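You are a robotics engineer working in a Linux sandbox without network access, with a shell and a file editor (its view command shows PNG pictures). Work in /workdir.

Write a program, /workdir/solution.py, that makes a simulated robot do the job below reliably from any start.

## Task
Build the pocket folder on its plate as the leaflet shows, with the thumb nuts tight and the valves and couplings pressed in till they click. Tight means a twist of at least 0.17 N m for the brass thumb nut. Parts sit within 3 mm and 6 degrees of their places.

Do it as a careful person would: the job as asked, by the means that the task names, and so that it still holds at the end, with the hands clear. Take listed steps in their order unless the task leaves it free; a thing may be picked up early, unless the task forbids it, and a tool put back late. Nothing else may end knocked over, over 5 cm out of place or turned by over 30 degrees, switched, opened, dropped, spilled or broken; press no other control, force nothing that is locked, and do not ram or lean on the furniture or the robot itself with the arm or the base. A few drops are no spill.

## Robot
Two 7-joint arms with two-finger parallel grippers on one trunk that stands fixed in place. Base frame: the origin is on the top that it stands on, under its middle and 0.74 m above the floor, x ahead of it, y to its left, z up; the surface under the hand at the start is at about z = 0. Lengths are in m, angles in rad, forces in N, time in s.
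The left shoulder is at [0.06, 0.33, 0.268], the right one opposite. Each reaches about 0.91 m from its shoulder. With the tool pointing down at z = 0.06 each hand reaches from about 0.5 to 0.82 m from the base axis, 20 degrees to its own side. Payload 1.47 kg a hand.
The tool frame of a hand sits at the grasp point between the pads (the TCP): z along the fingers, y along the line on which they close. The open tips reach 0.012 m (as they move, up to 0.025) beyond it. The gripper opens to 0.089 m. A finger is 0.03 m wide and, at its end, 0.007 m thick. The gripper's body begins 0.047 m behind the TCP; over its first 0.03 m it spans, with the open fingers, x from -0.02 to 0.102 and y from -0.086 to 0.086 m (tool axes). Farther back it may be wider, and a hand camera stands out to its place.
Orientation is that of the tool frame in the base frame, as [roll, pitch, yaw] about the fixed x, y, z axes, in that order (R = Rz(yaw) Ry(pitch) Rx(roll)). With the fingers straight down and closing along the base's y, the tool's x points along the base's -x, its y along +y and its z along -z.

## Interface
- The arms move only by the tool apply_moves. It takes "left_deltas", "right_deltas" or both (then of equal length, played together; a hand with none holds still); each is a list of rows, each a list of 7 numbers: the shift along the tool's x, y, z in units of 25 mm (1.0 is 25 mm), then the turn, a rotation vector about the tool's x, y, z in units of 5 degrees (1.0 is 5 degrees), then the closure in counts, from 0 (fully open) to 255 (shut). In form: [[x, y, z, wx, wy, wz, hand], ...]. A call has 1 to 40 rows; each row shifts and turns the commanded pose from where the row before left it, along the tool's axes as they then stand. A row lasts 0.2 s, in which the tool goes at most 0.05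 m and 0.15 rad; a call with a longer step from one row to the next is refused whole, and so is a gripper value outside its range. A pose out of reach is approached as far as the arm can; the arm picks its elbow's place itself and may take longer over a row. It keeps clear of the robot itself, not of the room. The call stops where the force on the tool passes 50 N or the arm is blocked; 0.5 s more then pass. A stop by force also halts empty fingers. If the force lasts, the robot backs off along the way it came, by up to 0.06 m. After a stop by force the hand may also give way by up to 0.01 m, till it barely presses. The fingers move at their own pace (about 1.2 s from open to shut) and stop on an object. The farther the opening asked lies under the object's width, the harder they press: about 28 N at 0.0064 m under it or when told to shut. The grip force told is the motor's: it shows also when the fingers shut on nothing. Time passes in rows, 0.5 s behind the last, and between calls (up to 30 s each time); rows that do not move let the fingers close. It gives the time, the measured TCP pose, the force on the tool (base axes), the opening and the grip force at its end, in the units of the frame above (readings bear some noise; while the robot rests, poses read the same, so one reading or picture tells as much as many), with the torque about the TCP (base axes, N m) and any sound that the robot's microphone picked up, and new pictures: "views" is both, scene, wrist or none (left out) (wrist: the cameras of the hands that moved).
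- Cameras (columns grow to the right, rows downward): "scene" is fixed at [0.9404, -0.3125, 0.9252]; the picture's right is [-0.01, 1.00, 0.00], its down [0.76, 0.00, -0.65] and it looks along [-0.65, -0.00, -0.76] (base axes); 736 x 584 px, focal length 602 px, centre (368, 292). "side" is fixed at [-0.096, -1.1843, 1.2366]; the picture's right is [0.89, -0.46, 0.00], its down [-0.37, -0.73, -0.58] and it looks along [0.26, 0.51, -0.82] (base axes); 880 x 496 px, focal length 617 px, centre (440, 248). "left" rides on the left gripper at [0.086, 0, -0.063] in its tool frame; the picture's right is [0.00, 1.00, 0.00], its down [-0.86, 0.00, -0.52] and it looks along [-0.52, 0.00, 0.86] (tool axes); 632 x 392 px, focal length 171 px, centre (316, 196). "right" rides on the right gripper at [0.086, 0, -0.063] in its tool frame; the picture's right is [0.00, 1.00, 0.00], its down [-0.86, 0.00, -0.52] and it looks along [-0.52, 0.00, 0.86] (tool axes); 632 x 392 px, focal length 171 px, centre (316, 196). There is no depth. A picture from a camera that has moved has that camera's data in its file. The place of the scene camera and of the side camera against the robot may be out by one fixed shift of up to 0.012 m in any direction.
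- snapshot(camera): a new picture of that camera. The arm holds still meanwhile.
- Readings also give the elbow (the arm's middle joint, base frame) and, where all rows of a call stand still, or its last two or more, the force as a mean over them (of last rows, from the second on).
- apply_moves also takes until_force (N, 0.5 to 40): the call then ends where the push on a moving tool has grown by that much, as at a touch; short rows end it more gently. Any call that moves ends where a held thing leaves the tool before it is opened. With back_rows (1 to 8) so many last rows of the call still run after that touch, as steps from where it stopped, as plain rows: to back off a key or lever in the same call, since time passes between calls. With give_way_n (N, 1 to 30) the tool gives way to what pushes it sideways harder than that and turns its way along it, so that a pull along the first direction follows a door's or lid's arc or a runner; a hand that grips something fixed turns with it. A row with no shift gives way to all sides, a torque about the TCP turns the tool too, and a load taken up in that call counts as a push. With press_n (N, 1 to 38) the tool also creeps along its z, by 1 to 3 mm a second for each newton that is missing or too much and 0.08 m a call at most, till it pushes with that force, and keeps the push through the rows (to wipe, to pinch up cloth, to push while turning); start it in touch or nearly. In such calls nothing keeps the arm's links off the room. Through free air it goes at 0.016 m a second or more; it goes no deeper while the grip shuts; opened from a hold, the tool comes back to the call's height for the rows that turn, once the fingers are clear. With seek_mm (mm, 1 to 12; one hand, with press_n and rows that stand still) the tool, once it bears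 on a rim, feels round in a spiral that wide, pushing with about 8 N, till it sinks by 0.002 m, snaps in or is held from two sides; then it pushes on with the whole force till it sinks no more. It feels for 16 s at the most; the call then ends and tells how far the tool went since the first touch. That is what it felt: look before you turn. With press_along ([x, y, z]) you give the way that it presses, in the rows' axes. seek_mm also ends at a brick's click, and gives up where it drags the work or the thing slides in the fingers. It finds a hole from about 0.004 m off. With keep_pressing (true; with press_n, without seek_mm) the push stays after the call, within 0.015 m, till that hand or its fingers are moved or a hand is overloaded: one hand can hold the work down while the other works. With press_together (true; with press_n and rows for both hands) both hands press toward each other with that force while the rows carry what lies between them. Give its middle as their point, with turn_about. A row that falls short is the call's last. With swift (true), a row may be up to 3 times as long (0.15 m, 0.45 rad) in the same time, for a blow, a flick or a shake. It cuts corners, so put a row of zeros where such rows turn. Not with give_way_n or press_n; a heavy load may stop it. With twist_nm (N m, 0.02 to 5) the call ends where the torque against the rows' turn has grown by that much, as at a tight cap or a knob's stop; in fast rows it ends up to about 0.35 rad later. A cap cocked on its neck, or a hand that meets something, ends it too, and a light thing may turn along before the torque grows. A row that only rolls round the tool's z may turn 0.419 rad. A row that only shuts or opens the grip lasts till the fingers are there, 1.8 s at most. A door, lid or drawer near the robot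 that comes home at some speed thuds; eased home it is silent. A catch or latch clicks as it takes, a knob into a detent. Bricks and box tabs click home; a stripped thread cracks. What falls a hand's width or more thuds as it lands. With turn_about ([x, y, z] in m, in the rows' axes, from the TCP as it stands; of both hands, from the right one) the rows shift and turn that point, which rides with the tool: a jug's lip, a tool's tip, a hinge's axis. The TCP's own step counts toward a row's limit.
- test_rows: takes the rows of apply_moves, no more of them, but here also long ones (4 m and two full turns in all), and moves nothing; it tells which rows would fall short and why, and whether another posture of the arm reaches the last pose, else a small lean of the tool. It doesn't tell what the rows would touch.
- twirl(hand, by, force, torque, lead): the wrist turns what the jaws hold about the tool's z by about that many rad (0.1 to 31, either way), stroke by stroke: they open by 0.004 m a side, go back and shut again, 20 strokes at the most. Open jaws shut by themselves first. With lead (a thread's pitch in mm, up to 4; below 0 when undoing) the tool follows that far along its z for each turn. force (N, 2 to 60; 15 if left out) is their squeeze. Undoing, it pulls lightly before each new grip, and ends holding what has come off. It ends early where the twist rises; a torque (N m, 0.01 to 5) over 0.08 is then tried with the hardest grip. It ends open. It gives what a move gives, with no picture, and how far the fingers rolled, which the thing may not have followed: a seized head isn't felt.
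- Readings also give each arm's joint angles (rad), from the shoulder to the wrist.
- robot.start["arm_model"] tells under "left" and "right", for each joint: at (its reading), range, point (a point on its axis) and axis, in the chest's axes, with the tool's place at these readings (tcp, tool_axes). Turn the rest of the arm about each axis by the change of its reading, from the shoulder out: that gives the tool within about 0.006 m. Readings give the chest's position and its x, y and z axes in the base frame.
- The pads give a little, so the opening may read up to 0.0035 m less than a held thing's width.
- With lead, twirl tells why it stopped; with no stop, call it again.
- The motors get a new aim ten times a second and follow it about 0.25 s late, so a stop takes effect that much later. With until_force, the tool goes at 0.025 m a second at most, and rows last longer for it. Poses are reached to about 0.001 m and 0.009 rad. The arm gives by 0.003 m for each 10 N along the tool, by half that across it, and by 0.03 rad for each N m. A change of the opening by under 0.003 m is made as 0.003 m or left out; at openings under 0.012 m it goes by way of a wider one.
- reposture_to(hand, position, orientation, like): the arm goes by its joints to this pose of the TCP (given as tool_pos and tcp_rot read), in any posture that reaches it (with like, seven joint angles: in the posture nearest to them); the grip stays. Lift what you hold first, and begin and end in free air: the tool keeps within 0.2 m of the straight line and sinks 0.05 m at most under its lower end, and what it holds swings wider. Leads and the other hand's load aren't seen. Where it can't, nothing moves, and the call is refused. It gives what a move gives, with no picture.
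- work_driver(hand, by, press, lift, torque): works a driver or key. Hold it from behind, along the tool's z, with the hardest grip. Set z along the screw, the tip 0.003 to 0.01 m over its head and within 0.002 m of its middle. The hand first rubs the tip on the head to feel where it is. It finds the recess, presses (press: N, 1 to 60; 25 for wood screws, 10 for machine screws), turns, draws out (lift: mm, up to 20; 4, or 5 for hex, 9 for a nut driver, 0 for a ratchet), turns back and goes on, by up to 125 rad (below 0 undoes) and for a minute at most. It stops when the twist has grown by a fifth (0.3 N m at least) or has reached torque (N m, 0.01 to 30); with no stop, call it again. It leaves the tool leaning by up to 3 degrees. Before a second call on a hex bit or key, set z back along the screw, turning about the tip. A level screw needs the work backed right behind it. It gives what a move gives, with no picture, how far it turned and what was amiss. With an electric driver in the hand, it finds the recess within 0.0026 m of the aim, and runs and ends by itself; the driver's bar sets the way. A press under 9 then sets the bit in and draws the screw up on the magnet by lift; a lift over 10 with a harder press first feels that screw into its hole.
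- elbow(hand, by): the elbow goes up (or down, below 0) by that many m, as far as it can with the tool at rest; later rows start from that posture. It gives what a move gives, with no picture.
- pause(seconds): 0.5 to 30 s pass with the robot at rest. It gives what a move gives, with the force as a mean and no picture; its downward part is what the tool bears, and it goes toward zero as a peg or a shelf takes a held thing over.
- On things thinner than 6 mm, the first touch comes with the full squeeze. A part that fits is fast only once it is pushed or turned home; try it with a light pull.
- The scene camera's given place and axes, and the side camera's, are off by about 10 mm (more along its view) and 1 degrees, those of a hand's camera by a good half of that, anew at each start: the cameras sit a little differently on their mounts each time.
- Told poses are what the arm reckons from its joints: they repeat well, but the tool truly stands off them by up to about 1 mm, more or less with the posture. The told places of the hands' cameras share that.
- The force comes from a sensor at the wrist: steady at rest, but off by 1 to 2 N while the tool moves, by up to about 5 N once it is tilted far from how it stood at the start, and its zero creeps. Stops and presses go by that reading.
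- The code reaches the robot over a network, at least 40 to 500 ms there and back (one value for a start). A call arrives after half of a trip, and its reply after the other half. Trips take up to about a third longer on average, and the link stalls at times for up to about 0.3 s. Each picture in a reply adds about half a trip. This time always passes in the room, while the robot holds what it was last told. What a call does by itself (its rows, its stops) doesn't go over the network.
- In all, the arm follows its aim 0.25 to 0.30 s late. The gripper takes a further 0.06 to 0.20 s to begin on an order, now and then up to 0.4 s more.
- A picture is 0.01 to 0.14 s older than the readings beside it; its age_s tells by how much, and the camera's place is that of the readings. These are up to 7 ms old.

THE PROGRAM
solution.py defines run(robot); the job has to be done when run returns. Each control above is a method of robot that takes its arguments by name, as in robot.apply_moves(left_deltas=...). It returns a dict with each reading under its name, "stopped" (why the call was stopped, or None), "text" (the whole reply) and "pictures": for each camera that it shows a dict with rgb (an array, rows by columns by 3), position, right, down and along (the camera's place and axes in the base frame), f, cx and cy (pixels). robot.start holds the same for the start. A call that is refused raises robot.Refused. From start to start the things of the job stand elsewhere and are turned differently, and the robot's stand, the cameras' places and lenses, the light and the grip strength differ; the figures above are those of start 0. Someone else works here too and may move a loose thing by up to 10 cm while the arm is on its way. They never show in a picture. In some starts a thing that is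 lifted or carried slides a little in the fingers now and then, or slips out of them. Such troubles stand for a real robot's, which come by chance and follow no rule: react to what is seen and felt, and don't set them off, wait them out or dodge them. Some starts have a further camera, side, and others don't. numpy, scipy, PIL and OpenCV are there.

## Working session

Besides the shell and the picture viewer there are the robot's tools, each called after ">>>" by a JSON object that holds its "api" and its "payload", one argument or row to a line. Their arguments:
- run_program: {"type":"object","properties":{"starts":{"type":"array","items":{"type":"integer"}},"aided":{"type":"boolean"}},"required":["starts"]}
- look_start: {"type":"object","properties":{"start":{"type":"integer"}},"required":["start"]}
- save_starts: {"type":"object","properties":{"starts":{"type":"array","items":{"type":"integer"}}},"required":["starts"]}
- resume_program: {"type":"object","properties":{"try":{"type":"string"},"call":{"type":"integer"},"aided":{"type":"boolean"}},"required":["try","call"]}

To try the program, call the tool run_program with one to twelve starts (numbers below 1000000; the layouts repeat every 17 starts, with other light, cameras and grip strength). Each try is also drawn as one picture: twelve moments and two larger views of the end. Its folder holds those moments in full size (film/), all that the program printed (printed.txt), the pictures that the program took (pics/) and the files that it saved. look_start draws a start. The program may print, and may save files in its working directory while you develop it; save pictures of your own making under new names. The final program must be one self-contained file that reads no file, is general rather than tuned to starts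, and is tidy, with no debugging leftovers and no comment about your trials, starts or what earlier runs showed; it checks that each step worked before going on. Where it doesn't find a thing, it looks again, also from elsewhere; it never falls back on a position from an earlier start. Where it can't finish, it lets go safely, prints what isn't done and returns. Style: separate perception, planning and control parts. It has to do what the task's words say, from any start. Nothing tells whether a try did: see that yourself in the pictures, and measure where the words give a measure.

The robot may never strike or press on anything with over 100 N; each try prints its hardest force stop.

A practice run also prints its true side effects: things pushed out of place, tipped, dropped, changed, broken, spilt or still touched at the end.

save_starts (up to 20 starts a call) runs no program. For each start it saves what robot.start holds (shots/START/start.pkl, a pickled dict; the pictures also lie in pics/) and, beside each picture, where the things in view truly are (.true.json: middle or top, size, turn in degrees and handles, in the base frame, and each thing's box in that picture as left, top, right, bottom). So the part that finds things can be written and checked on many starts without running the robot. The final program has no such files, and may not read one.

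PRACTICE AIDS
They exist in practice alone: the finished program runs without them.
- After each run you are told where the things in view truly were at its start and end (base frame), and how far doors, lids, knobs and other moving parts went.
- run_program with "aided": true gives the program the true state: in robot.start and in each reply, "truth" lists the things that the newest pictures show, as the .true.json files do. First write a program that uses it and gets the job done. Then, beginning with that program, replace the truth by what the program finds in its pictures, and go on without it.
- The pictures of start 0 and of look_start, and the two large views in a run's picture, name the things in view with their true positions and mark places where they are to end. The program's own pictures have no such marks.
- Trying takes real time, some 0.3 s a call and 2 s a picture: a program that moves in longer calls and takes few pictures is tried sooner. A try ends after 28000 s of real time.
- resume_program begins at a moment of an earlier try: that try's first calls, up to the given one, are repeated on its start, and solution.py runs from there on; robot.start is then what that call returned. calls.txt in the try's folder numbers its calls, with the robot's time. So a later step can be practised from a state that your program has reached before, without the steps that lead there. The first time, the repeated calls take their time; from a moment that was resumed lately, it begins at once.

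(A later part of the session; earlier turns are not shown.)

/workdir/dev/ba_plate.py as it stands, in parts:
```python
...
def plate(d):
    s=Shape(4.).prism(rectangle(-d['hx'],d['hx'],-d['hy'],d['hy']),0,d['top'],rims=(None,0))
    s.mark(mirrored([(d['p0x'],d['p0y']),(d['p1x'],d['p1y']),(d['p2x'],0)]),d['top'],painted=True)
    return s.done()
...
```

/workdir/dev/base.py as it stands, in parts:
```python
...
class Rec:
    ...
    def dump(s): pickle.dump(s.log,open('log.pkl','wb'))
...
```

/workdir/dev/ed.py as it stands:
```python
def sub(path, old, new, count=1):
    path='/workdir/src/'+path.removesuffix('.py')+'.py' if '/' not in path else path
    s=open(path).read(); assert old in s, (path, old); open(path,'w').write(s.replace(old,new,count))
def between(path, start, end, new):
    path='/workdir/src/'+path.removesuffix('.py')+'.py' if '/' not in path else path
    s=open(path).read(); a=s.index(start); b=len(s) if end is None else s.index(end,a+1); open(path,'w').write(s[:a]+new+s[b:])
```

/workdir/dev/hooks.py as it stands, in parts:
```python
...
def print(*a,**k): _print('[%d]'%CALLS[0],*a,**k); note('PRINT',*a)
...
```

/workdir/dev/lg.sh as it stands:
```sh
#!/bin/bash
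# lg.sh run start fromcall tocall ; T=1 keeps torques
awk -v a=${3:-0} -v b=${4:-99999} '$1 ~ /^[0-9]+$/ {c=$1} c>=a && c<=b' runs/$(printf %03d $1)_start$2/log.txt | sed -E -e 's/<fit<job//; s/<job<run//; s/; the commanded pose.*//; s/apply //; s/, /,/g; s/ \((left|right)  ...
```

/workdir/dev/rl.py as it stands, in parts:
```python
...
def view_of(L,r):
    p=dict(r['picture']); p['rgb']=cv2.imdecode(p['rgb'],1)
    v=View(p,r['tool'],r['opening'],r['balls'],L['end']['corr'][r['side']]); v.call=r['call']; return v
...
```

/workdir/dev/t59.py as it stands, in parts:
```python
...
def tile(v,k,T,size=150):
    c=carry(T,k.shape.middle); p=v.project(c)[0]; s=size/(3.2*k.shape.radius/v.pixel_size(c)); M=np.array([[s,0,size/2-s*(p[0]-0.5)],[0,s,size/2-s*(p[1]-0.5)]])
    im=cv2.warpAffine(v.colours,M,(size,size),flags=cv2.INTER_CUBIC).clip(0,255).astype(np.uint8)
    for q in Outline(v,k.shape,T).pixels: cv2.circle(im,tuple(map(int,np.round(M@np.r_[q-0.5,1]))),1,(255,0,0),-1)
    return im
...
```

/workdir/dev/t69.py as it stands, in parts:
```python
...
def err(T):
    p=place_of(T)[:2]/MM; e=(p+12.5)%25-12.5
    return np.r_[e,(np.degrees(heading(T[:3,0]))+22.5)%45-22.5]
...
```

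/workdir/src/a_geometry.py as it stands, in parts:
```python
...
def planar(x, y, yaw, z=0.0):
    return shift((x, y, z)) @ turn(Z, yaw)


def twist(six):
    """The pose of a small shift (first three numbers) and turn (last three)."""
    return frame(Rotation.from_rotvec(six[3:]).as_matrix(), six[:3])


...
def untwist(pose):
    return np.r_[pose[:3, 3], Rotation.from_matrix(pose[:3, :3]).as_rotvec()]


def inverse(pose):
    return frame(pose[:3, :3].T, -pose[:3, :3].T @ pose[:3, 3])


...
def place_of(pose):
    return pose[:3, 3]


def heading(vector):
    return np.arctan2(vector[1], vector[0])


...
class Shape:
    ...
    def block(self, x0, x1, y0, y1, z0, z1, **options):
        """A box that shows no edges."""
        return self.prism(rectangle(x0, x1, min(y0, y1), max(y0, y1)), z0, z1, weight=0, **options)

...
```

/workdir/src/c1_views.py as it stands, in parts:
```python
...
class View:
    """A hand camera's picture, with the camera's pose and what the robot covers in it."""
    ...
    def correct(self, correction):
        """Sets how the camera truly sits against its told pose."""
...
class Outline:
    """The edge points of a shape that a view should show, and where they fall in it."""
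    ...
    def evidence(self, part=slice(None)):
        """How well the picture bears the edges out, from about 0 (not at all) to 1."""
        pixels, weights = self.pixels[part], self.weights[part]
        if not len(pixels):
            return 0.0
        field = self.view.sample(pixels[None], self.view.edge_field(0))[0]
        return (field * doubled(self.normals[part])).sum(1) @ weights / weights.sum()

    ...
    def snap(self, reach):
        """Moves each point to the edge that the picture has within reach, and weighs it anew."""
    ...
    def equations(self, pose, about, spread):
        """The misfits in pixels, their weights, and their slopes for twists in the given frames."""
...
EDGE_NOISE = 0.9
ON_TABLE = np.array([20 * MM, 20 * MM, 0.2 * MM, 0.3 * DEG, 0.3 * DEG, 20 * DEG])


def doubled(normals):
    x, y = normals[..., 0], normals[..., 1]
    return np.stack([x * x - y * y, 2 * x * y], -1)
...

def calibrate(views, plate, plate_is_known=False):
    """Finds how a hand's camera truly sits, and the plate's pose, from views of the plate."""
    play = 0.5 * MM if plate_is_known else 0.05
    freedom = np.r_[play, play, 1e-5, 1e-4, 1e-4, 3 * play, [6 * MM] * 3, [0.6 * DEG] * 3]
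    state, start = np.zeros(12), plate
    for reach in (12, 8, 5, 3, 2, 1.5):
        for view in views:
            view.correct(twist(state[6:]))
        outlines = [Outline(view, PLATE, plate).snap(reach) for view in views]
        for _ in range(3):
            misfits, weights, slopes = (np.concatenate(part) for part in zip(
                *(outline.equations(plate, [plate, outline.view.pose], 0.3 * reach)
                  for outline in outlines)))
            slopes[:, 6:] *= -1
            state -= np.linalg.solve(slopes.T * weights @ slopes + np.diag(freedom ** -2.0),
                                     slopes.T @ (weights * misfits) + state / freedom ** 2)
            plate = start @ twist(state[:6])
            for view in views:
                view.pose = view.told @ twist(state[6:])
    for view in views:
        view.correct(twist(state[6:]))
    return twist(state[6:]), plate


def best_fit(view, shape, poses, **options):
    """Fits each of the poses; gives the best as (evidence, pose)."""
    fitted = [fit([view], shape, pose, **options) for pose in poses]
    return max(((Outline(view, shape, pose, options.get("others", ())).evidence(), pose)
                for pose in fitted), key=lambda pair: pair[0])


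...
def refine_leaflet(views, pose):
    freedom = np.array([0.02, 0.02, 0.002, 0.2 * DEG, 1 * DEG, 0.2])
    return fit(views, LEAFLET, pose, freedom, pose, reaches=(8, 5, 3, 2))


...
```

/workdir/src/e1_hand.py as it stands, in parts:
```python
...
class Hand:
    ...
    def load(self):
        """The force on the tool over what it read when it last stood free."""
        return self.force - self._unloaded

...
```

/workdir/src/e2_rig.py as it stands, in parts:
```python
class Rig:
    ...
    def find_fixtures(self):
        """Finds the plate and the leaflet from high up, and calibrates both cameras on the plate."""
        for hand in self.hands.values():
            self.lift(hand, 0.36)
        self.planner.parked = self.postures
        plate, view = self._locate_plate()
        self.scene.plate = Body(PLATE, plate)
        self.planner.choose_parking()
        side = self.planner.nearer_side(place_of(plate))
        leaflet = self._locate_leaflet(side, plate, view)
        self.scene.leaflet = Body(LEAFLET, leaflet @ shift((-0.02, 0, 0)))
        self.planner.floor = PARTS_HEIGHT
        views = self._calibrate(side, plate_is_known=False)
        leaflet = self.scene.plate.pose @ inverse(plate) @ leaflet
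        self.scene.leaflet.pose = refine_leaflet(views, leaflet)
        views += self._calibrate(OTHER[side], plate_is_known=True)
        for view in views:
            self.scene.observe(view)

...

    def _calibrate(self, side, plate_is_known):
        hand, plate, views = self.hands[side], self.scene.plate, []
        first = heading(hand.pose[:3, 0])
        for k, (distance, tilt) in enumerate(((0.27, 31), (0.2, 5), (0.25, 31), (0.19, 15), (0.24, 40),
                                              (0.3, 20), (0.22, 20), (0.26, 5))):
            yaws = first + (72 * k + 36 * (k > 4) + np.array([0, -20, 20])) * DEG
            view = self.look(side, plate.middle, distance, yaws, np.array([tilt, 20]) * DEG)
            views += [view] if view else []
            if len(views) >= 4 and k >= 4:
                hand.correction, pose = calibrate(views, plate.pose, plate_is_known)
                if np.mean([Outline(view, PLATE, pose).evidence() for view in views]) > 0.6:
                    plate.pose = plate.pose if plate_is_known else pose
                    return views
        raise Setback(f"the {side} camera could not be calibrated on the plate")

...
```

```bash
cd /workdir; cat > dev/t70.py <<'EOF'
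exec(open('/workdir/dev/rl.py').read())
out=[]
for d in sorted(glob.glob('/workdir/runs/04[0-9]*')+glob.glob('/workdir/runs/037*')):
    try: L=pickle.load(open(d+'/log.pkl','rb'))
    except Exception: continue
    R=[r for r in L['views'] if '_calibrate' in r['tag']]
    if not R: continue
    E=[]
    for r in L['views'][:60]:
        if 'search' in r['tag'] or '_locate' in r['tag']:
            v=view_of(L,r); sh=Outline(v,PLATE,L['end']['plate']).share
            if sh>0.45 and not r['state']['fitted']: E.append(r)
    out.append(dict(run=d.split('/')[-1],views=R,extra=E,plate=L['end']['plate'],corr=L['end']['corr']))
pickle.dump(out,open('/workdir/data/calibs.pkl','wb'))
print([len(o['extra']) for o in out])
EOF
OMP_NUM_THREADS=1 python dev/t70.py
cat > dev/t71.py <<'EOF'
exec(open('/workdir/dev/rl.py').read())
C=pickle.load(open('/workdir/data/calibs.pkl','rb'))
def mk(r,corr):
    p=dict(r['picture']); p['rgb']=cv2.imdecode(p['rgb'],1)
    v=View(p,r['tool'],r['opening'],r['balls'],corr); v.side=r['side']; v.tag=r['tag']; return v
D=[]
for o in C:
    rows=[]
    for r in o['views']+o['extra']:
        v=mk(r,o['corr'][r['side']])
        T=fit([v],PLATE,o['plate'],freedom=np.array([.02,.02,.02,.05,.05,.05]),reaches=(5,3,2,1.5))
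        q=Outline(v,PLATE,T).snap(1.5)
        m,w,J=q.equations(T,[v.pose],0.45)
        rows.append(dict(side=v.side,tag=v.tag,told=v.told,tool=v.tool,seen=inverse(v.pose)@T,info=J.T*w@J,rms=np.sqrt(w@m**2/w.sum()),joints=r['joints'][r['side']] if 'joints' in r else None))
    D.append(dict(run=o['run'],plate=o['plate'],corr=o['corr'],rows=rows))
pickle.dump(D,open('/workdir/data/calib_poses.pkl','wb'))
print(np.round([r['rms'] for r in D[-8]['rows']],2))
EOF
OMP_NUM_THREADS=1 python dev/t71.py
```

```text
[1, 3, 1, 5, 4, 2, 2, 4, 1, 3, 6, 2, 2, 4, 3, 1, 4, 2, 2, 2, 3, 2, 2, 3, 2, 2, 1, 2, 2, 3, 3, 2, 2, 2, 3, 1, 5, 3, 2, 2, 4, 2, 3, 1, 1, 4, 3, 2, 1, 3, 5, 3, 3, 2]
[0.18 0.2  0.16 0.14 0.14 0.22 0.14 0.15 0.13 0.16 0.17 0.22]
```

```bash
cd /workdir; cat > dev/t72.py <<'EOF'
exec(open('/workdir/dev/rl.py').read())
np.set_printoptions(suppress=True,linewidth=170)
D=pickle.load(open('/workdir/data/calib_poses.pkl','rb'))
U=np.array([MM]*3+[DEG]*3)
def true(T):
    yaw=np.round(heading(T[:3,0])/(45*DEG))*45*DEG
    if abs(np.sin(2*yaw))>0.5: return None
    return planar(*(np.round(place_of(T)[:2]/0.025)*0.025),yaw)
dev=[];means=[]
for d in D:
    T=true(d['plate'])
    if T is None: continue
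    for s in SIDES:
        R=[r for r in d['rows'] if r['side']==s]
        e=np.array([untwist(inverse(r['told'])@T@inverse(r['seen'])) for r in R])/U
        if d['run'].endswith('141'): print(s); print(np.round(e,2)); print(np.round([np.sqrt(np.diag(np.linalg.inv(r['info'])))/U for r in R],2))
        k=['_calib' in r['tag'] for r in R]; e=e[k]
        means.append(e.mean(0)); dev+=list((e-e.mean(0))*np.sqrt(len(e)/(len(e)-1)))
print('mean',np.mean(means,0).round(2),'sd',np.std(means,0).round(2),'max',np.abs(means).max(0).round(2)); print('dev',np.std(dev,0).round(2))
EOF
OMP_NUM_THREADS=1 python dev/t72.py
```

```text
left
[[ -5.07  -4.6  -11.98  -0.03   0.31  -0.47]
 [ -6.07  -4.39 -12.22   0.09   0.24  -0.39]
 [ -7.25  -5.44 -12.6    0.08   0.44  -0.34]
 [ -6.38  -4.52 -12.26   0.01   0.31  -0.4 ]
 [ -6.53  -2.39  -9.32   0.42   0.49  -0.5 ]]
[[0.22 0.21 0.07 0.04 0.04 0.03]
 [0.34 0.36 0.09 0.06 0.06 0.03]
 [0.21 0.18 0.06 0.04 0.04 0.03]
 [0.23 0.25 0.07 0.05 0.04 0.03]
 [1.64 1.33 1.17 0.12 0.15 0.1 ]]
right
[[-3.93 -0.82 15.6   0.41  0.27  0.38]
 [-3.13 -1.3  16.23 -0.33  0.57  0.63]
 [-3.98 -1.41 16.33 -0.31  0.26  0.41]
 [-3.98 -1.54 15.68 -0.28  0.27  0.34]
 [-4.25 -0.35 15.88  0.44  0.22  0.38]
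 [-5.62  0.33 16.75  0.48  0.62  0.35]
 [-9.47 10.78 10.53 -0.24  0.23  0.38]]
[[0.38 0.3  0.09 0.05 0.07 0.03]
 [0.12 0.17 0.05 0.04 0.02 0.03]
 [0.29 0.24 0.08 0.04 0.05 0.03]
 [0.14 0.15 0.04 0.03 0.03 0.03]
 [0.25 0.21 0.07 0.04 0.05 0.03]
 [1.54 1.44 0.46 0.17 0.18 0.07]
 [0.69 0.78 1.   0.09 0.11 0.08]]
mean [-0.31  0.69 -0.11 -0.12 -0.03  0.06] sd [3.63 3.28 6.48 0.32 0.41 0.36] max [ 9.53  9.26 16.46  0.94  1.23  0.92]
dev [0.39 0.64 0.23 0.14 0.09 0.04]
```

```bash
cd /workdir; cat > dev/t73.py <<'EOF'
exec(open('/workdir/dev/t72.py').read().split('dev=[]')[0])
from scipy.linalg import block_diag
def adj(T):
    R,p=T[:3,:3],T[:3,3]; K=np.cross(np.eye(3),p)
    return np.block([[R,np.array([[0,-p[2],p[1]],[p[2],0,-p[0]],[-p[1],p[0],0]])@R],[0*R,R]])
def solve(rows,plate,sp,sr,mount=(3.5,3.5,6.5,.36,.36,.36)):
    x=np.zeros(15); prior=np.r_[1,1,1,np.tile(np.array(mount)*U,2)]
    def res(x):
        T=plate@planar(*x[:3]); return np.concatenate([untwist(inverse(r['told']@twist(x[3:9] if r['side']=='left' else x[9:]))@T@inverse(r['seen'])) for r in rows])
    W=block_diag(*[np.linalg.inv(np.linalg.inv(r['info'])+(lambda A:A@np.diag(np.r_[[sp*MM]*3,[sr*DEG]*3]**2)@A.T)(adj(inverse(r['told'])@r['tool']))) for r in rows])
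    for _ in range(2):
        r=res(x); J=np.column_stack([(res(x+1e-6*e)-r)/1e-6 for e in np.eye(15)])
        H=J.T@W@J+np.diag(prior**-2.); x-=np.linalg.solve(H,J.T@W@r+x/prior**2)
    return np.r_[x[:3]/[MM,MM,DEG],np.sqrt(np.linalg.inv(H)[2,2])/DEG]
if __name__=='__main__':
  for name,pick in (('first',lambda d:[r for r in d['rows'] if '_calib' in r['tag'] and r['side']==d['rows'][0]['side']]),('both',lambda d:[r for r in d['rows'] if '_calib' in r['tag']]),('all',lambda d:d['rows'])):
    for sp,sr in ((0,0),(0.5,0.1),(0.5,0.2),(0.3,0.15)):
        E=np.array([solve(pick(d),true(d['plate']),sp,sr) for d in D if true(d['plate']) is not None])
        print(name,sp,sr,'rms',np.sqrt((E**2).mean(0)).round(2),'max',np.abs(E).max(0).round(2))
EOF
OMP_NUM_THREADS=1 python dev/t73.py
```

```text
first 0 0 rms [0.44 0.45 0.27 0.05] max [1.37 1.42 1.23 0.09]
first 0.5 0.1 rms [0.32 0.4  0.16 0.19] max [1.11 0.9  0.4  0.28]
first 0.5 0.2 rms [0.32 0.42 0.19 0.26] max [1.08 0.95 0.42 0.33]
first 0.3 0.15 rms [0.32 0.41 0.16 0.22] max [1.08 0.94 0.36 0.31]
both 0 0 rms [0.39 0.37 0.3  0.04] max [0.94 1.02 1.23 0.06]
both 0.5 0.1 rms [0.29 0.31 0.13 0.14] max [0.87 0.67 0.29 0.18]
both 0.5 0.2 rms [0.29 0.32 0.15 0.19] max [0.83 0.73 0.31 0.22]
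both 0.3 0.15 rms [0.29 0.32 0.12 0.16] max [0.83 0.72 0.26 0.2 ]
all 0 0 rms [0.39 0.37 0.13 0.02] max [0.95 1.05 0.78 0.04]
all 0.5 0.1 rms [0.28 0.34 0.1  0.09] max [0.75 0.77 0.4  0.14]
all 0.5 0.2 rms [0.28 0.36 0.15 0.11] max [0.7  0.87 0.47 0.19]
all 0.3 0.15 rms [0.26 0.35 0.14 0.09] max [0.66 0.76 0.54 0.16]
```

```bash
cd /workdir; cat > /tmp/e.py <<'EOF'
exec(open('/workdir/dev/ed.py').read())
s=open('/workdir/src/c1_views.py').read()
a=s.index('def calibrate('); b=s.index('def best_fit(')
new='''def calibrate(groups, plate):
    """Finds how the cameras truly sit, and the plate's pose, from a group of views for each camera.

    In each view the arm may also stand a little off its told pose.
    """
    views = [(camera, view) for camera, group in enumerate(groups, 1) for view in group]
    freedom = np.ravel([PLATE_PLAY] + [MOUNT_PLAY] * len(groups) + [ARM_PLAY] * len(views))
    twists, start = np.zeros((len(freedom) // 6, 6)), plate
    for reach in (12, 8, 5, 3, 2, 1.5):
        outlines = [Outline(view, PLATE, plate).snap(reach) for _, view in views]
        for _ in range(3):
            matrix, pull = np.diag(freedom ** -2.0), twists.ravel() / freedom ** 2
            for own, ((camera, view), outline) in enumerate(zip(views, outlines), 1 + len(groups)):
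                misfits, weights, slopes = outline.equations(plate, [plate, view.pose, view.tool],
                                                             0.3 * reach)
                slopes[:, 6:] *= -1
                index = np.ravel([6 * k + np.arange(6) for k in (0, camera, own)])
                matrix[np.ix_(index, index)] += slopes.T * weights @ slopes
                pull[index] += slopes.T @ (weights * misfits)
            twists -= np.linalg.solve(matrix, pull).reshape(-1, 6)
            plate = start @ twist(twists[0])
            for (camera, view), own in zip(views, twists[1 + len(groups):]):
                view.pose = view.tool @ twist(own) @ inverse(view.tool) @ view.told @ twist(twists[camera])
    for camera, view in views:
        view.correct(twist(twists[camera]))
    return [twist(six) for six in twists[1:1 + len(groups)]], plate


'''
open('/workdir/src/c1_views.py','w').write(s[:a]+new+s[b:])
sub('c1_views','''0.3 * DEG, 0.3 * DEG, 20 * DEG])
''','''0.3 * DEG, 0.3 * DEG, 20 * DEG])
PLATE_PLAY = np.array([50 * MM, 50 * MM, 0.01 * MM, 0.01 * DEG, 0.01 * DEG, 9 * DEG])
MOUNT_PLAY = np.array([4 * MM, 4 * MM, 7 * MM, 0.4 * DEG, 0.4 * DEG, 0.4 * DEG])
ARM_PLAY = np.array([0.4 * MM, 0.4 * MM, 0.4 * MM, 0.13 * DEG, 0.13 * DEG, 0.13 * DEG])
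''')
sub('e2_rig','''        views = self._calibrate(side, plate_is_known=False)
        leaflet = self.scene.plate.pose @ inverse(plate) @ leaflet
        self.scene.leaflet.pose = refine_leaflet(views, leaflet)
        views += self._calibrate(OTHER[side], plate_is_known=True)
        for view in views:
''','''        views = {}
        self._calibrate(side, views)
        leaflet = self.scene.plate.pose @ inverse(plate) @ leaflet
        self.scene.leaflet.pose = refine_leaflet(views[side], leaflet)
        self._calibrate(OTHER[side], views)
        for view in itertools.chain(*views.values()):
''')
sub('e2_rig','''    def _calibrate(self, side, plate_is_known):
        hand, plate, views = self.hands[side], self.scene.plate, []
        first = heading(hand.pose[:3, 0])
''','''    def _calibrate(self, side, views):
        """Adds views of the plate from all round to those of the other hand, and calibrates on them all."""
        plate, first = self.scene.plate, heading(self.hands[side].pose[:3, 0])
        own = views[side] = []
''')
sub('e2_rig','''            views += [view] if view else []
            if len(views) >= 4 and k >= 4:
                hand.correction, pose = calibrate(views, plate.pose, plate_is_known)
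                if np.mean([Outline(view, PLATE, pose).evidence() for view in views]) > 0.6:
                    plate.pose = plate.pose if plate_is_known else pose
                    return views
''','''            own += [view] if view else []
            if len(own) >= 4 and k >= 4:
                corrections, pose = calibrate(list(views.values()), plate.pose)
                if np.mean([Outline(view, PLATE, pose).evidence() for view in own]) > 0.6:
                    plate.pose = pose
                    for calibrated, correction in zip(views, corrections):
                        self.hands[calibrated].correction = correction
                    return
''')
EOF
python /tmp/e.py
cat > dev/t74.py <<'EOF'
exec(open('/workdir/dev/t69.py').read().split('for o in C')[0])
E=[];t=time.time()
for o in C:
    V=[mk(r,np.eye(4)) for r in o['views']]
    first=o['views'][0]['state']['plate']; s=V[0].side
    A=[v for v in V if v.side==s]; B=[v for v in V if v.side!=s]
    c,T1=calibrate([A],first); e1=np.mean([Outline(v,PLATE,T1).evidence() for v in A])
    c,T=calibrate([A,B],T1); e2=np.mean([Outline(v,PLATE,T).evidence() for v in B])
    e=err(T)
    if abs(e[0])>3: print(o['run'],np.round(e,2)); e[:2]=0
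    E.append(np.r_[e,err(T1)[2],e1,e2])
E=np.array(E); print('rms',np.sqrt((E**2).mean(0)).round(2),'max',np.abs(E).max(0).round(2),'min',E.min(0).round(2),(time.time()-t)/len(C))
EOF
OMP_NUM_THREADS=1 python dev/t74.py
```

```text
040_start104 [-4.16 -5.61 -0.08]
041_start104 [-4.3  -5.67 -0.06]
042_start121 [-3.42 -6.06 -0.09]
045_start138 [-3.94 -5.44 -0.1 ]
rms [0.28 0.3  0.12 0.18 0.87 0.88] max [0.86 0.69 0.24 0.55 0.92 0.91] min [-0.86 -0.69 -0.24 -0.36  0.73  0.82] 0.7848648539295903
```

```bash
cd /workdir; cat runs/045_start141/printed.txt | head -20; W=190 dev/lg.sh 45 144 416 434
```

```text
[155] long bar: it doesn't lie where it was seen
[392] thumb nut: it doesn't show in its place
[409] thumb nut: the thumb nut slipped out of the fingers
[429] thumb nut: the thumb nut slipped out of the fingers
[449] thumb nut: the thumb nut slipped out of the fingers
[469] thumb nut: the thumb nut slipped out of the fingers
[490] thumb nut: the thumb nut slipped out of the fingers
[510] thumb nut: the thumb nut slipped out of the fingers
[530] thumb nut: the thumb nut slipped out of the fingers
[550] thumb nut: the thumb nut slipped out of the fingers
[570] thumb nut: the thumb nut slipped out of the fingers
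[590] thumb nut: the thumb nut slipped out of the fingers
[610] thumb nut: the thumb nut slipped out of the fingers
[630] thumb nut: the thumb nut slipped out of the fingers
[650] thumb nut: the thumb nut slipped out of the fingers
[662] Stopped: a thumb nut could not be fitted.
[664] Not done: thumb nut 1, thumb nut 2, thumb nut 3, thumb nut 4, valve 1, valve 2, valve 3, valve 4, the manifold, the red coupling, the green coupling.
[664] fitted 9, clock 1310 cpu 150 real 1356 views 137
416 801s r repos travel<arrive<_bring [243.7 255. 118.8] F [-0.3,0.6,-0.1] w 0.0239 q [0.866,0.609,0.4,1.595,0.044,0.951,1.632]
417 803s r reach<arrive<_bring [216.8 266.3 118.5] F [0.3,0.8,-0.2] w 0.0231
418 snap right _line_up<fit view 64
 # measure_in_hand ev 0.88 (was 0.39) moved [-2.3 -0. -3.3 -0. 3. 0. ]
419 804s r reach<_line_up [217.7 266. 86. ] F [0.4,0.5,-0.3] w 0.0231
420 806s r touch<_lower<_find_pins [218.2 266.7 85.6] F [0.2,0.4,0.3] w 0.0231 stopped in row 3: touch
 # _lower height 15.6 off [ 1. 0.5 15.6 -0.1 0.2 0.1]
421 807s r _install<fit<run [217.6 266. 88.2] F [0.3,0.5,-0.2] w 0.0231
422 808s r reach<fit [217.7 265.6 101.1] F [0.0,0.4,-0.5] w 0.0231
423 snap right _line_up<fit view 65
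 # measure_in_hand ev 0.88 (was 0.85) moved [-0.2 0. -0.4 -0. 0.1 0. ]
424 810s r reach<_line_up [217.6 266. 85.6] F [0.1,0.9,0.3] w 0.0231
425 811s r touch<_lower<_find_pins [217.7 266.1 85.6] F [0.2,0.4,0.7] w 0.0231 stopped in row 3: touch
 # _lower height 16.0 off [ 0.2 0.3 16. -0.2 0.1 0.1]
426 812s r _install<fit<run [217.6 266.1 88.4] F [0.2,0.5,-0.2] w 0.0231
427 814s r reach<fit [217.5 265.5 100.4] F [0.5,0.6,0.0] w 0.0231
428 snap right _line_up<fit view 66
 # measure_in_hand ev 0.86 (was 0.82) moved [ 0.1 -0.1 0.5 -0. 0.2 0. ]
429 815s r reach<_line_up [217.5 265.4 85.5] F [0.1,0.5,-0.2] w 0.0231
430 816s r touch<_lower<_find_pins [217.7 266.1 85.4] F [0.1,0.2,0.8] w 0.0231 stopped in row 3: touch
 # _lower height 15.3 off [ 0.3 0.5 15.3 0.1 0. 0.1]
431 818s r _install<fit<run [217.8 266.2 88.2] F [-0.1,0.3,-0.1] w 0.0231
432 819s r reach<fit [217.5 265.6 100.7] F [0.1,0.8,-0.2] w 0.0231
PRINT thumb nut: it doesn't go into its place
433 820s r lift<clear_hands<fit [218. 265.7 113.4] F [0.2,0.4,0.1] w 0.0231
434 823s r repos travel<arrive<_bring [416.4 9. 90.2] F [0.1,0.9,-0.2] w 0.0231 q [0.579,0.44,0.103,1.852,0.188,1.124,0.654]
```

```bash
cd /workdir; sed -n 280,325p src/b_models.py; grep -h -B1 "# _lower height" runs/04[0-9]*/log.txt | grep -v "^--" | paste - - | grep -E "_find_pins|_find_hole" | sed -E 's/.*(_find_[a-z]+).*T \[[^]]*\] w ([0-9.]+) (stopped in row [0-9]+)?.*height ([-0-9.]+).*/\1 \2 \3 \4/' | awk '{printf "%s w%.0f row%s h%.0f\n",$1,$2*1000/3,$6,$NF}' | awk '{print $1,$3,$4}' | sort | uniq -c | awk '{printf "%s:%s,%s,%s  ",$1,substr($2,7),$3,$4}'; W=190 dev/lg.sh 45 144 452 470
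```

```text
    On the shoulder of its body stands a narrower neck.  Sizes are given in mm.
    """

    def __init__(self, name, count, shape, tone, radius, shoulder, neck, stem):
        least, most = shape.corners[:, 2].min() / MM, shape.corners[:, 2].max() / MM
        sites = [Site((0, 0, shoulder / 2), Y, 2 * radius, shoulder / 2, radius - 1.5, radius - 1.5),
                 Site((0, 0, (least + most) / 2), Z, most - least, 2, 5, 5, 3)]
        core = _row((-0.57 * radius, 0, 0.25 * shoulder), (-0.57 * radius, 0, 0.75 * shoulder))
        handles = _diameters(2 * radius, 0, shoulder) + _diameters(neck, shoulder + 1, shoulder + 8.2) \
            + _diameters(stem, least + 1.5, -1) \
            + [Handle(Z, most - least, (-0.8, -0.8, (least + most) / 2), (0.8, 0.8, (least + most) / 2))]
        super().__init__(name, count, shape, [tone], core, sites, handles, -least, X, is_round=True,
                         chance=0.3)
        self.shoulder, self.neck = shoulder * MM, neck * MM


RACK = Kind("rack", 1, _rack(), ["wood"], _row((-60, 0, 16), (60, 0, 16)))
TEMPLATE = Kind("template", 1, _template(), ["dark"], _ring(5, 0, 19),
                _all_round(17, 22, 2, 8, 12), _diameters(22, 10, 23), entry=9)
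LONG_BAR, SHORT_BAR = _bar_kind("long bar", 48, 32), _bar_kind("short bar", 28, 20)
CYLINDER = Kind("cylinder", 4, _cylinder(), ["blue"], _row((-7, 0, 22), (37, 0, 22)),
                [Site((17, 0, 20), Y, 30, 22, 9, 15)],
                [Handle(Y, 30, (-11, 0, 0), (41, 0, 30)), Handle(Z, 30, (-12, -14, 15), (42, 14, 15))]
                + [Handle(X, 55.7, (15.05, 7.5 * side, 16), (15.05, 13 * side, 30)) for side in (1, -1)],
                entry=41, ends=[-X])
NUT = Kind("thumb nut", 4, _nut(), ["brass", "light"], _ring(8, 0, 12),
           _all_round(9, 23.5, 2, 5.5, 7), _diameters(23.5, 4, 14) + [Handle(Z, 14, (-5, -5, 7), (5, 5, 7))],
           entry=11, ends=[X], is_round=True)
VALVE = PlugKind("valve", 4, _valve(), "light", 7, 15.7, 10.8, 4.8)
MANIFOLD = Kind("manifold", 1, _manifold(), ["red"], _ring(8.5, -20, 22),
                [Site((0, 0, 13), Y, 30, 25, 7, 9)],
                [Handle(Y, 30, (-59, 0, 0), (59, 0, 22)), Handle(Z, 22, (-61, -14, 11), (61, 14, 11))],
                entry=15, ends=[X, -X])
COUPLINGS = [PlugKind(f"{tone} coupling", 1, _coupling(), tone, 8.7, 19.8, 9.4, 7.7)
             for tone in ("red", "green")]
RED_COUPLING, GREEN_COUPLING = COUPLINGS
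PLUGS = [VALVE] + COUPLINGS
KINDS = [RACK, TEMPLATE, LONG_BAR, SHORT_BAR, CYLINDER, NUT, MANIFOLD] + PLUGS


class Body:
    """A shape at a pose."""

    def __init__(self, shape, pose):
        self.shape, self.pose = shape, pose

1:,row[,h-2  1:,row[,h-0  1:,row[356.9,h-0  1:,row[,h0  1:,row[,h-1  1:,row[,h0  1:,row[,h0  1:,row[359.5,h0  1:,row[221.3,h0  1:,row[237.5,h0  1:,row[237.8,h-0  1:,row[486.7,h0  1:,row[305.3,h-0  1:,row[,h-0  1:,row[353.4,h0  1:,row[226.3,h-0  1:,row[354.8,h0  1:,row[227.5,h0  1:,row[237.,h-0  1:,row[225.8,h0  1:,row[346.6,h-1  1:,row[,h-1  1:,row[356.2,h-0  1:,row[,h-0  1:,row[237.8,h0  1:,row[231.3,h-0  1:,row[,h-0  1:,row[356.1,h1  1:,row[483.3,h-0  1:,row[230.1,h0  1:,row[,h-0  1:,row[217.5,h-0  1:,row[227.3,h-0  1:,row[226.3,h0  1:,row[228.8,h-0  1:,row[357.5,h-1  1:,row[231.2,h1  1:,row[355.1,h0  1:,row[,h0  1:,row[237.1,h1  1:,row[230.3,h0  1:,row[345.4,h0  1:,row[225.2,h1  1:,row[227.4,h0  1:,row[303.4,h-0  1:,row[236.6,h0  1:,row[228.3,h1  1:,row[231.,h0  1:,row[497.7,h-4  1:,row[216.1,h0  1:,row[,h0  1:,row[356.3,h-0  1:,row[355.9,h0  1:,row[168.4,h-0  1:,row[487.,h0  1:,row[355.,h0  1:,row[355.2,h0  1:,row[227.4,h0  1:,row[303.8,h0  1:,row[218.2,h0  1:,row[227.2,h-0  1:,row[231.,h-0  1:,row[230.8,h0  1:,row[238.4,h1  1:,row[357.,h-0  1:,row[354.3,h-0  1:,row[349.4,h0  1:,row[299.2,h0  1:,row[355.9,h-0  1:,row[212.1,h-1  1:,row[,h0  1:,row[449.4,h0  1:hole,row,h6  1:hole,row,h7  3:hole,row,h8  1:hole,row,h9  1:hole,row3,h12  2:hole,row3,h13  11:hole,row4,h10  32:hole,row4,h11  3:hole,row4,h12  2:hole,row4,h9  3:hole,row5,h10  1:hole,row5,h11  15:hole,row5,h12  4:hole,row5,h6  12:hole,row5,h7  30:hole,row5,h8  26:hole,row5,h9  1:hole,row6,h10  3:hole,row6,h11  2:hole,row6,h12  3:hole,row6,h5  28:hole,row6,h6  25:hole,row6,h7  46:hole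,row6,h8  34:hole,row6,h9  1:hole,row7,h2  1:hole,row7,h4  7:hole,row7,h5  5:hole,row7,h8  2:hole,row7,h9  2:hole,row8,h1  1:hole,row9,h-0  2:hole,row9,h0  2:pins,row,h-0  2:pins,row,h-1  4:pins,row,h0  2:pins,row,h1  2:pins,row,h11  1:pins,row,h29  1:pins,row,h3  1:pins,row,h30  1:pins,row,h4  2:pins,row,h6  1:pins,row10,h-0  13:pins,row10,h0  5:pins,row10,h1  5:pins,row10,h29  8:pins,row10,h30  5:pins,row11,h0  8:pins,row11,h1  3:pins,row12,h0  1:pins,row12,h1  4:pins,row2,h-0  11:pins,row2,h-1  1:pins,row2,h1  1:pins,row2,h2  1:pins,row2,h28  1:pins,row2,h32  4:pins,row2,h37  2:pins,row2,h38  4:pins,row2,h4  6:pins,row2,h5  5:pins,row2,h6  1:pins,row20,h3  20:pins,row21,h-0  2:pins,row21,h-1  13:pins,row21,h0  4:pins,row21,h1  1:pins,row21,h2  26:pins,row22,h-0  3:pins,row22,h-1  5:pins,row22,h0  17:pins,row3,h-0  19:pins,row3,h-1  1:pins,row3,h0  2:pins,row3,h1  1:pins,row3,h15  3:pins,row3,h16  1:pins,row3,h17  2:pins,row3,h2  1:pins,row3,h28  2:pins,row3,h29  2:pins,row3,h3  1:pins,row3,h30  5:pins,row3,h4  8:pins,row3,h5  15:pins,row3,h6  1:pins,row3,h7  1:pins,row3,h8  2:pins,row3,h9  1:pins,row4,h0  3:pins,row4,h10  11:pins,row4,h11  15:pins,row4,h12  2:pins,row4,h14  2:pins,row4,h40  1:pins,row4,h41  3:pins,row4,h42  1:pins,row4,h44  2:pins,row4,h9  6:pins,row5,h10  9:pins,row5,h11  3:pins,row5,h12  1:pins,row5,h15  3:pins,row5,h40  1:pins,row5,h41  2:pins,row5,h42  4:pins,row5,h7  3:pins,row5,h8  2:pins,row5,h9  1:pins,row6,h10  1:pins,row6,h36  1:pins,row6,h38  1:pins,row6,h39  6:pins,row6,h5  71:pins,row6,h6  8:pins,row6,h7  1:pins,row6,h9  4:pins,row7,h0  11:pins,row7,h1  3:pins,row7,h2  1:pins,row7,h3  4:pins,row7,h5  25:pins,row7,h6  41:pins,row8,h-0  3:pins,row8,h-1  89:pins,row8,h0  36:pins,row8,h1  1:pins,row8,h6  10:pins,row9,h-0  4:pins,row9,h-1  13:pins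,row9,h0  1:pins,row9,h28  20:pins,row9,h29  23:pins,row9,h30  452 857s r set_opening<_go_to<_take [ 59.8 -700.3 380.4] F [0.0,0.5,0.1] w 0.0357
453 860s r repos travel<arrive<_go_to [ 386.3 -344. 153.4] F [0.1,0.5,0.6] w 0.0357 q [-1.152,-0.384,1.203,2.396,0.096,1.187,0.464]
454 861s r repos travel<arrive<_go_to [ 472.7 -299. 115.1] F [0.1,0.5,0.3] w 0.0357 q [-1.501,0.0,1.47,2.405,0.377,0.778,1.264]
455 863s r reach<arrive<_go_to [ 472.8 -299.4 87.1] F [0.1,0.7,0.0] w 0.0357
456 snap right _go_to<_take<fit view 70
 # confirm True ev 0.79 sup 133 [ 0.4726 -0.28 0.0069]
457 865s r reach<_take<fit [ 472.9 -299.4 87.3] F [0.3,0.5,0.2] w 0.0357
458 868s r reach<_take<fit [ 472.6 -284.6 29.3] F [0.0,0.6,0.0] w 0.0357
459 870s r set_opening<shut_on<squeeze [ 472.7 -284.6 29.4] F [-0.1,0.5,0.4] w 0.0231
460 872s r reach<_take<fit [ 472.5 -299.6 88.3] F [0.5,0.4,-0.3] w 0.0231
461 873s r lift<_take<fit [ 472.9 -299.5 113.7] F [0.2,0.8,-0.5] w 0.0231
462 876s r repos travel<arrive<_bring [469.6 9. 184.8] F [0.2,0.9,0.0] w 0.0231 q [-0.443,0.38,1.098,1.997,0.047,0.862,1.555]
463 878s r repos travel<arrive<_bring [245.2 255. 118.9] F [-0.1,0.4,-0.1] w 0.0231 q [0.674,0.679,0.653,1.587,-0.164,0.963,1.758]
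464 879s r reach<arrive<_bring [217.3 265.7 118.5] F [0.1,0.7,0.0] w 0.0231
465 snap right _line_up<fit view 71
 # measure_in_hand ev 0.88 (was 0.87) moved [ 0. 0. 0.3 0. 0.1 -0. ]
466 881s r reach<_line_up [217.4 265.6 89.7] F [0.0,0.8,0.0] w 0.0231
467 883s r touch<_lower<_find_pins [216.7 266.9 79.6] F [-0.6,1.3,0.6] w 0.0231 stopped in row 6: touch
 # _lower height 5.9 off [ 0.7 0.7 5.9 -0.2 0. 0.1]
468 885s r set_opening<let_go<_leave [217.1 265.9 79.8] F [0.3,0.7,0.3] w 0.0304
469 886s r _leave<fit [217. 266.1 125.1] F [-0.1,0.8,0.5] w 0.0304
470 snap right _verify<fit view 72
 # measure_seated ev 0.80 [ 0.3 0.6 -0. 0. 0. -0. ]
 # measure_seated ev 0.41 [ 0.1 -0.2 -0. -0. 0. 0. ]
 # measure_seated ev 0.37 [ 0.1 0.1 0. 0. 0. -0. ]
 # measure_seated ev 0.80 [-0.3 -0.6 -0. -0. -0. -0. ]
 # stands_at thumb nut True
 # turnings [('left',np.float64(5.6),np.float64(1.2)),('left',np.float64(5.4),np.float64(1.0)),('left',np.float64(5.4),np.float64(0.6))]
```

```bash
cd /workdir; W=170 dev/lg.sh 45 141 383 410; cat src/c2b_strays.py | sed -n 60,175p; sed -n 19,66p src/c3_scene.py
```

```text
383 796s r touch<_lower<_find_pins [ 358.4 -149.3 84. ] F [0.1,0.0,-0.3] w 0.0232 stopped in row 4: touch
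 # _lower height 11.6 off [ 0.1 0.5 11.6 -0.2 -0.1 0. ]
384 804s r feel_round<_find_pins [ 354. -149.8 77.9] F [1.1,0.3,0.1] w 0.0232 the right tool went since the first touch: [-0.0045,-0.0007,-0.0059] stopped in row 5: it sa
385 805s r feel_round<_find_pins [ 354. -149.8 77.9] F [0.8,0.5,-0.3] w 0.0232
386 806s r touch<_lower<_find_pins [ 354. -149.8 77.9] F [0.5,0.2,0.1] w 0.0232 stopped in row 3: touch
 # _lower height 5.5 off [-3.3 -1.9 5.5 0.1 -0.4 0. ]
387 808s r set_opening<let_go<_leave [ 354. -149.8 77.8] F [0.5,0.2,-0.3] w 0.0304
388 809s r _leave<fit [ 353.7 -150.2 123.4] F [0.0,0.1,-0.6] w 0.0304
389 snap right _verify<fit view 67
 # measure_seated ev 0.34 [-0.9 -0.4 0. -0. 0. -0. ]
 # measure_seated ev 0.71 [ 0.3 -1.2 -0. 0. -0. 0. ]
 # measure_seated ev 0.19 [ 0.4 -0.4 -0. 0. 0. 0. ]
 # measure_seated ev 0.34 [ 0.9 0.4 0. 0. -0. -0. ]
 # stands_at thumb nut False
390 812s r repos travel<look<look_at [ 337.6 -113.1 118.3] F [0.0,0.4,-0.1] w 0.0304 q [0.559,-0.054,0.379,2.471,-0.56,1.03,2.349]
391 814s r look<look_at<_verify [ 337.6 -113.3 118.3] F [-0.1,0.3,-0.1] w 0.0304
392 snap right look<look_at<_verify view 68
 # measure_seated ev 0.17 [ 0.1 0.1 -0. -0. 0. 0. ]
 # measure_seated ev 0.15 [ 0.4 -0.1 -0. -0. 0. 0. ]
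 # measure_seated ev 0.16 [ 0.3 -0.1 -0. -0. 0. 0. ]
 # measure_seated ev 0.17 [-0.1 -0.1 -0. 0. -0. 0. ]
 # stands_at thumb nut False
PRINT thumb nut: it doesn't show in its place
393 816s r repos travel<look<look_at [ 356.9 -152.7 142.8] F [0.6,0.5,-0.6] w 0.0304 q [0.478,-0.295,0.061,2.606,0.021,0.833,2.445]
394 817s r look<look_at<_examine [ 356.9 -152.5 142.7] F [0.5,0.5,-0.6] w 0.0304
395 snap right look<look_at<_examine view 69
396 821s r repos travel<look<look_at [ 360.3 -148.8 142.8] F [0.5,0.1,-0.5] w 0.0304 q [0.483,-0.279,0.059,2.594,0.024,0.826,0.347]
397 823s r look<look_at<_examine [ 360.3 -148.9 142.8] F [0.4,0.2,-0.4] w 0.0304
398 snap right look<look_at<_examine view 70
399 826s r repos travel<look<look_at [ 355.7 -147.6 142.6] F [0.3,0.3,-1.1] w 0.0304 q [0.463,-0.291,0.093,2.602,0.031,0.827,-1.738]
400 828s r look<look_at<_examine [ 355.6 -147.6 142.5] F [0.3,0.4,-1.2] w 0.0304
401 snap right look<look_at<_examine view 71
 # _examine guess [ 0.358 -0.15 0.057] ev 0.00 -> ev 0.91 [ 0.354 -0.149 0.057] down [ 0.02 -0. -1. ] floor 49.9 cpu 1.8
 # search True lacks []
 # _plan thumb nut right c0.7 tilt0 op12 at [ 0.354 -0.149 0.057]
402 832s r set_opening<_go_to<_take [ 355.5 -147.6 142.5] F [0.3,0.3,-1.1] w 0.0356
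403 834s r repos travel<arrive<_go_to [ 353.9 -149.7 123.4] F [0.2,0.2,-0.7] w 0.0356 q [0.393,-0.255,0.152,2.632,0.082,0.77,-0.354]
404 835s r reach<arrive<_go_to [ 353.8 -149.7 123.3] F [0.2,0.3,-0.6] w 0.0356
405 snap right _go_to<_take<fit view 72
 # confirm True ev 0.88 sup 228 [ 0.3542 -0.1497 0.0569]
406 838s r reach<_take<fit [ 355.1 -150.2 123.1] F [0.3,0.3,-0.6] w 0.0356
407 840s r reach<_take<fit [ 354.4 -150.2 78.5] F [0.2,0.2,-0.5] w 0.0356
408 843s r set_opening<shut_on<squeeze [ 354.5 -150.2 78.6] F [0.1,0.2,-0.4] w 0.0248
409 844s r reach<_take<fit [ 354.2 -150.1 123.1] F [0.7,0.1,-0.5] w 0.0168 stopped in row 3: the held thing left the tool
PRINT thumb nut: the thumb nut slipped out of the fingers
410 847s r repos travel<look<look_at [ 374.8 -186.1 110.9] F [0.4,0.1,-0.6] w 0.0168 q [0.328,-0.065,-0.176,2.512,0.593,0.997,-2.34]
def strays(view, kind, floors, others):
    """Rough guesses, the best first, at things of a kind that may lie anyhow and anywhere."""
    found = []
    for spot, down in itertools.product(stray_spots(view, kind, floors, others), kind.likely_faces):
        near = nearby(others, kind, spot)
        for pose in guesses(view, kind, spot, down, floor_at(floors, spot), 0.45 * kind.shape.radius)[:2]:
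            pose = fit([view], kind.shape, pose, ANYHOW)
            outline = Outline(view, kind.shape, pose, near)
            evidence = (outline.evidence() + outline.weakest_half()) / 2
            if evidence > 0.7 * kind.chance and outline.share > 0.3:
                found.append(Thing(kind, pose, evidence))
    kept = []
    for thing in sorted(found, key=lambda thing: -thing.evidence):
        if all(length(thing.middle - other.middle) > 0.6 * kind.shape.radius for other in kept):
            kept.append(thing)
    return kept


def coloured_share(views, kind, pose, others):
    """How much of the rim of a thing's main body shows in the thing's tone."""
    corners = kind.shape.hulls[kind.shape.boxes.halves.prod(1).argmax()]
    rim = carry(pose, corners + 2 * MM * unit(corners.mean(0) - corners))
    strength, _, least = TONES[kind.tones[0]]
    coloured = []
    for view in views:
        hidden = np.any([~view.shows(rim)] + [other.hides(view.eye, rim) for other in others], 0)
        coloured.extend(strength(*view.colours_at(rim)[~hidden].T) > max(least, 0.06))
    return np.mean(coloured or 0)


def borne_out(views, kind, pose, others):
    """A thing at a pose, with the evidence and the support that the views give it together."""
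    outlines = [Outline(view, kind.shape, pose, others) for view in views]
    weights = np.array([outline.weights.sum() + 1e-6 for outline in outlines])
    evidence = np.average([outline.evidence() for outline in outlines], weights=weights)
    if kind in (CYLINDER, NUT, *COUPLINGS):
        evidence += 0.4 * (coloured_share(views, kind, pose, others) - 0.58)
    return Thing(kind, pose, evidence, min(view.pixel_size(place_of(pose)) for view in views),
                 weights.sum() * (evidence - 0.7 * kind.chance))


def is_sunk(shape, pose, floors, depth):
    """Whether a shape would reach so deep into the table or a slab."""
    corners, slabs = carry(pose, shape.corners) + depth * Z, slabs_of(floors)
    cores = Boxes(slabs.poses, slabs.halves - (depth, depth, 0))
    return corners[:, 2].min() < 0 or cores.distances(corners).min() == 0


def meeting_point(eyes, points):
    """The point nearest to the lines from the eyes through the points, or else near the points."""
    across = [np.eye(3) - 0.99 * np.outer(ray, ray) for ray in unit(np.subtract(points, eyes))]
    return np.linalg.solve(sum(across), sum(a @ point for a, point in zip(across, points)))


def free_guesses(views, kind, spot):
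    """Poses of a thing near a spot that is turned in any way, the likeliest first."""
    centred = shift(-kind.shape.middle)
    turnings = np.array([turn(Z, yaw) @ turn_onto(down, -Z) for down in kind.slants()
                         for yaw in yaws_of(kind, down, 10 * DEG)])
    scores, places = 0, []
    for view in views:
        shifts, level = search_steps(view, kind, spot, 8 * MM + 0.25 * kind.shape.radius)
        found = search(view, kind.shape, shift(spot) @ turnings @ centred, shifts, level)
        scores = scores + found.max(1)
        places.append(spot + shifts[found.argmax(1)])
    while scores.max() > 0:
        best = scores.argmax()
        yield shift(meeting_point([view.eye for view in views], [each[best] for each in places])) \
            @ turnings[best] @ centred
        scores[(turnings * turnings[best]).sum((1, 2)) > 2 + 2 * np.cos(16 * DEG)] = -np.inf


def settled(thing, floors):
    """A thing's pose if it lay flat on its lowest face, and on a slab or the table."""
    face = max(thing.kind.faces, key=lambda face: face @ thing.down)
    pose = shift(thing.middle) @ turn_onto(thing.pose[:3, :3] @ face, -Z) @ shift(-thing.middle) @ thing.pose
    return raised(pose, floor_at(floors, thing.middle) - Body(thing.shape, pose).floor)


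def unspun(kind, pose):
    """The same pose of a round thing, spun about its axis till its x points down."""
    return pose @ turn(Z, heading(-pose[2, :2])) if kind.is_round else pose


def examine(views, kind, spot, floors, others):
    """The thing of a kind that views from several sides bear out best near a spot, or None."""
    def refined(pose, freedom=ANYHOW, reaches=(4, 2.5, 1.5), near=nearby(others, kind, spot)):
        return borne_out(views, kind, unspun(kind, fit(views, kind.shape, pose, freedom, reaches=reaches,
                                                       others=near)), near)

    def best(things):
        return sorted((thing for thing in things if not is_sunk(kind.shape, thing.pose, floors, 4 * MM)
                       and solids.distances(thing.middle[None]).min() > 2 * MM),
                      key=lambda thing: -thing.support)

    solids = Boxes.joined([body.boxes for body in others if kind in PLUGS or body.shape is not PLATE])
    poses = (pose for pose in free_guesses(views, kind, spot) if not is_sunk(kind.shape, pose, floors, 8 * MM))
    rough = best(refined(pose, reaches=(6, 3), near=()) for pose in itertools.islice(poses, 24))
    if kind is NUT and rough:
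        x, y, _ = rough[0].middle
        rolled = (planar(x, y, yaw, floor_at(floors, rough[0].middle)) @ kind.resting(X)
                  for yaw in np.arange(0, 360, 20) * DEG)
        rough = best(rough + [refined(pose, reaches=(6, 3), near=()) for pose in rolled])
    poses = [thing.pose for thing in rough[:5]]
    centre = shift(kind.anchor * Z if kind in PLUGS else kind.shape.middle)
    poses += [pose @ centre @ turn(axis, np.pi) @ inverse(centre) for pose in poses[:1] for axis in (X, Y, Z)]
    for thing in best(map(refined, poses))[:1]:
        flat = settled(thing, floors)
        flat = refined(flat, lying_play(kind, flat))
        if flat.support > 0.9 * thing.support:
            thing = flat
        elif thing.floor > floor_at(floors, thing.middle) + 2 * MM:
            thing.evidence -= 0.05
        thing.pose = by_its_marks(views, kind, thing.pose, nearby(others, kind, spot))
        return thing
    return None
    def fixtures(self):
        return self.feet + [body for body in (self.plate, self.leaflet) if body] + self.fitted

    @property
    def floors(self):
        """What a fallen part may lie on; a fitted part counts once no loose one can be taken for it."""
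        sought = [kind.tones for kind in KINDS if self.wanted(kind)]
        return [self.plate] + self.sure(RACK) + [
            thing for thing in self.fitted
            if thing.kind in (TEMPLATE, MANIFOLD) or not (thing.kind.is_round or thing.kind.tones in sought)]

    def bodies(self, but=None):
        return [body for body in self.fixtures + self.loose if body is not but]

    def obstacles(self, but=None):
        room = [Body(SURROUNDINGS, self.plate.pose)] if self.plate else []
        return Boxes.joined([body.boxes for body in self.bodies(but) + self.suspects + room])

    def wanted(self, kind):
        return kind.count - sum(thing.kind is kind for thing in self.fitted)

    def at_hand(self, kind):
        """The loose things of a kind that are best borne out, no more than there can be."""
        things = [thing for thing in self.loose if thing.kind is kind]
        return sorted(things, key=lambda thing: -thing.support)[:self.wanted(kind)]

    def is_sure(self, thing):
        """Whether a thing is borne out well; a plug must have been seen from close by."""
        if thing.kind in PLUGS:
            return thing.inspected and thing.support > 5 * self.SURE
        return thing.support > self.SURE

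    def sure(self, kind):
        return [thing for thing in self.at_hand(kind) if self.is_sure(thing)]

    def certain(self):
        return [thing for kind in KINDS for thing in self.at_hand(kind) if thing.support > self.SURE]

    def forget(self, thing):
        self.loose = [other for other in self.loose if other is not thing]

    def adopt(self, thing):
        """Takes in a thing that is known for certain, in place of what seemed to lie there."""
        core = lambda body: carry(body.pose, body.kind.core)
        self.loose = [other for other in self.loose if thing.boxes.distances(core(other)).min() > 0
                      and other.boxes.distances(core(thing)).min() > 0] + [thing]
        thing.inspected, thing.support = True, max(thing.support, 10 * self.SURE)
```

```bash
cd /workdir; grep -n "def measure_seated" -A60 src/c2_things.py; grep -n "def distance_between" -A8 src/a_geometry.py; grep -n "def spins" -A22 src/*.py
```

```text
254:def measure_seated(view, body, others):
255-    """The pose of a body that sits on its pins, where it has a little play."""
256-    play = np.array([0.7 * MM, 0.7 * MM, 0.1 * MM, 0.05 * DEG, 0.05 * DEG, 0.7 * DEG])
257-    return fit([view], body.shape, body.pose, play, others=others, reaches=(2.5, 1.5))
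258-
259-
260-def stands_at(view, thing, others, rivals):
261-    """Whether a view bears out a thing's pose, and not one of the rival poses much better."""
262-    evidences = [likeness(view, thing.kind, measure_seated(view, Body(thing.shape, pose), others), others)
263-                 for pose in [thing.pose] + rivals + look_alikes(thing.kind, thing.pose)]
264-    return evidences[0] > max(0.7 * thing.kind.chance, max(evidences) - 0.06)
src/d3_transfers.py:202:def spins(kind, seat):
src/d3_transfers.py-203-    """The poses that do for a seat."""
src/d3_transfers.py-204-    count = 24 if kind in PLUGS else 12 if kind.is_round else 1
src/d3_transfers.py-205-    return [seat @ turn(Z, 2 * np.pi * k / count) for k in range(count)]
src/d3_transfers.py-206-
src/d3_transfers.py-207-
src/d3_transfers.py-208-class Planner:
src/d3_transfers.py-209-    """Chooses hands, grips and postures.  The hand that doesn't work is taken to be parked."""
src/d3_transfers.py-210-
src/d3_transfers.py-211-    AWKWARD = 8.5
src/d3_transfers.py-212-
src/d3_transfers.py-213-    def __init__(self, scene, arms, parked):
src/d3_transfers.py-214-        self.scene, self.arms, self.parked = scene, arms, parked
src/d3_transfers.py-215-        self.failures, self.dead_ends, self.floor = [], [], LEAFLET_HEIGHT
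src/d3_transfers.py-216-        self._stations, self._daring = {}, 0.0
src/d3_transfers.py-217-
src/d3_transfers.py-218-    def choose_parking(self):
src/d3_transfers.py-219-        """Has each arm wait turned outward, as far back as its surroundings need."""
src/d3_transfers.py-220-        for side, arm in self.arms.items():
src/d3_transfers.py-221-            space = self.space(side, FULL_OPENING, self.scene.obstacles())
src/d3_transfers.py-222-            for yaw in SIDES[side] * np.array([90, 115, 140]) * DEG:
src/d3_transfers.py-223-                pose = planar(*arm.shoulder[:2], yaw) @ shift((0.37, 0, 0.38)) @ pointing(0)
src/d3_transfers.py-224-                if space.tool_room(pose)[0] >= space.LIMIT:
```

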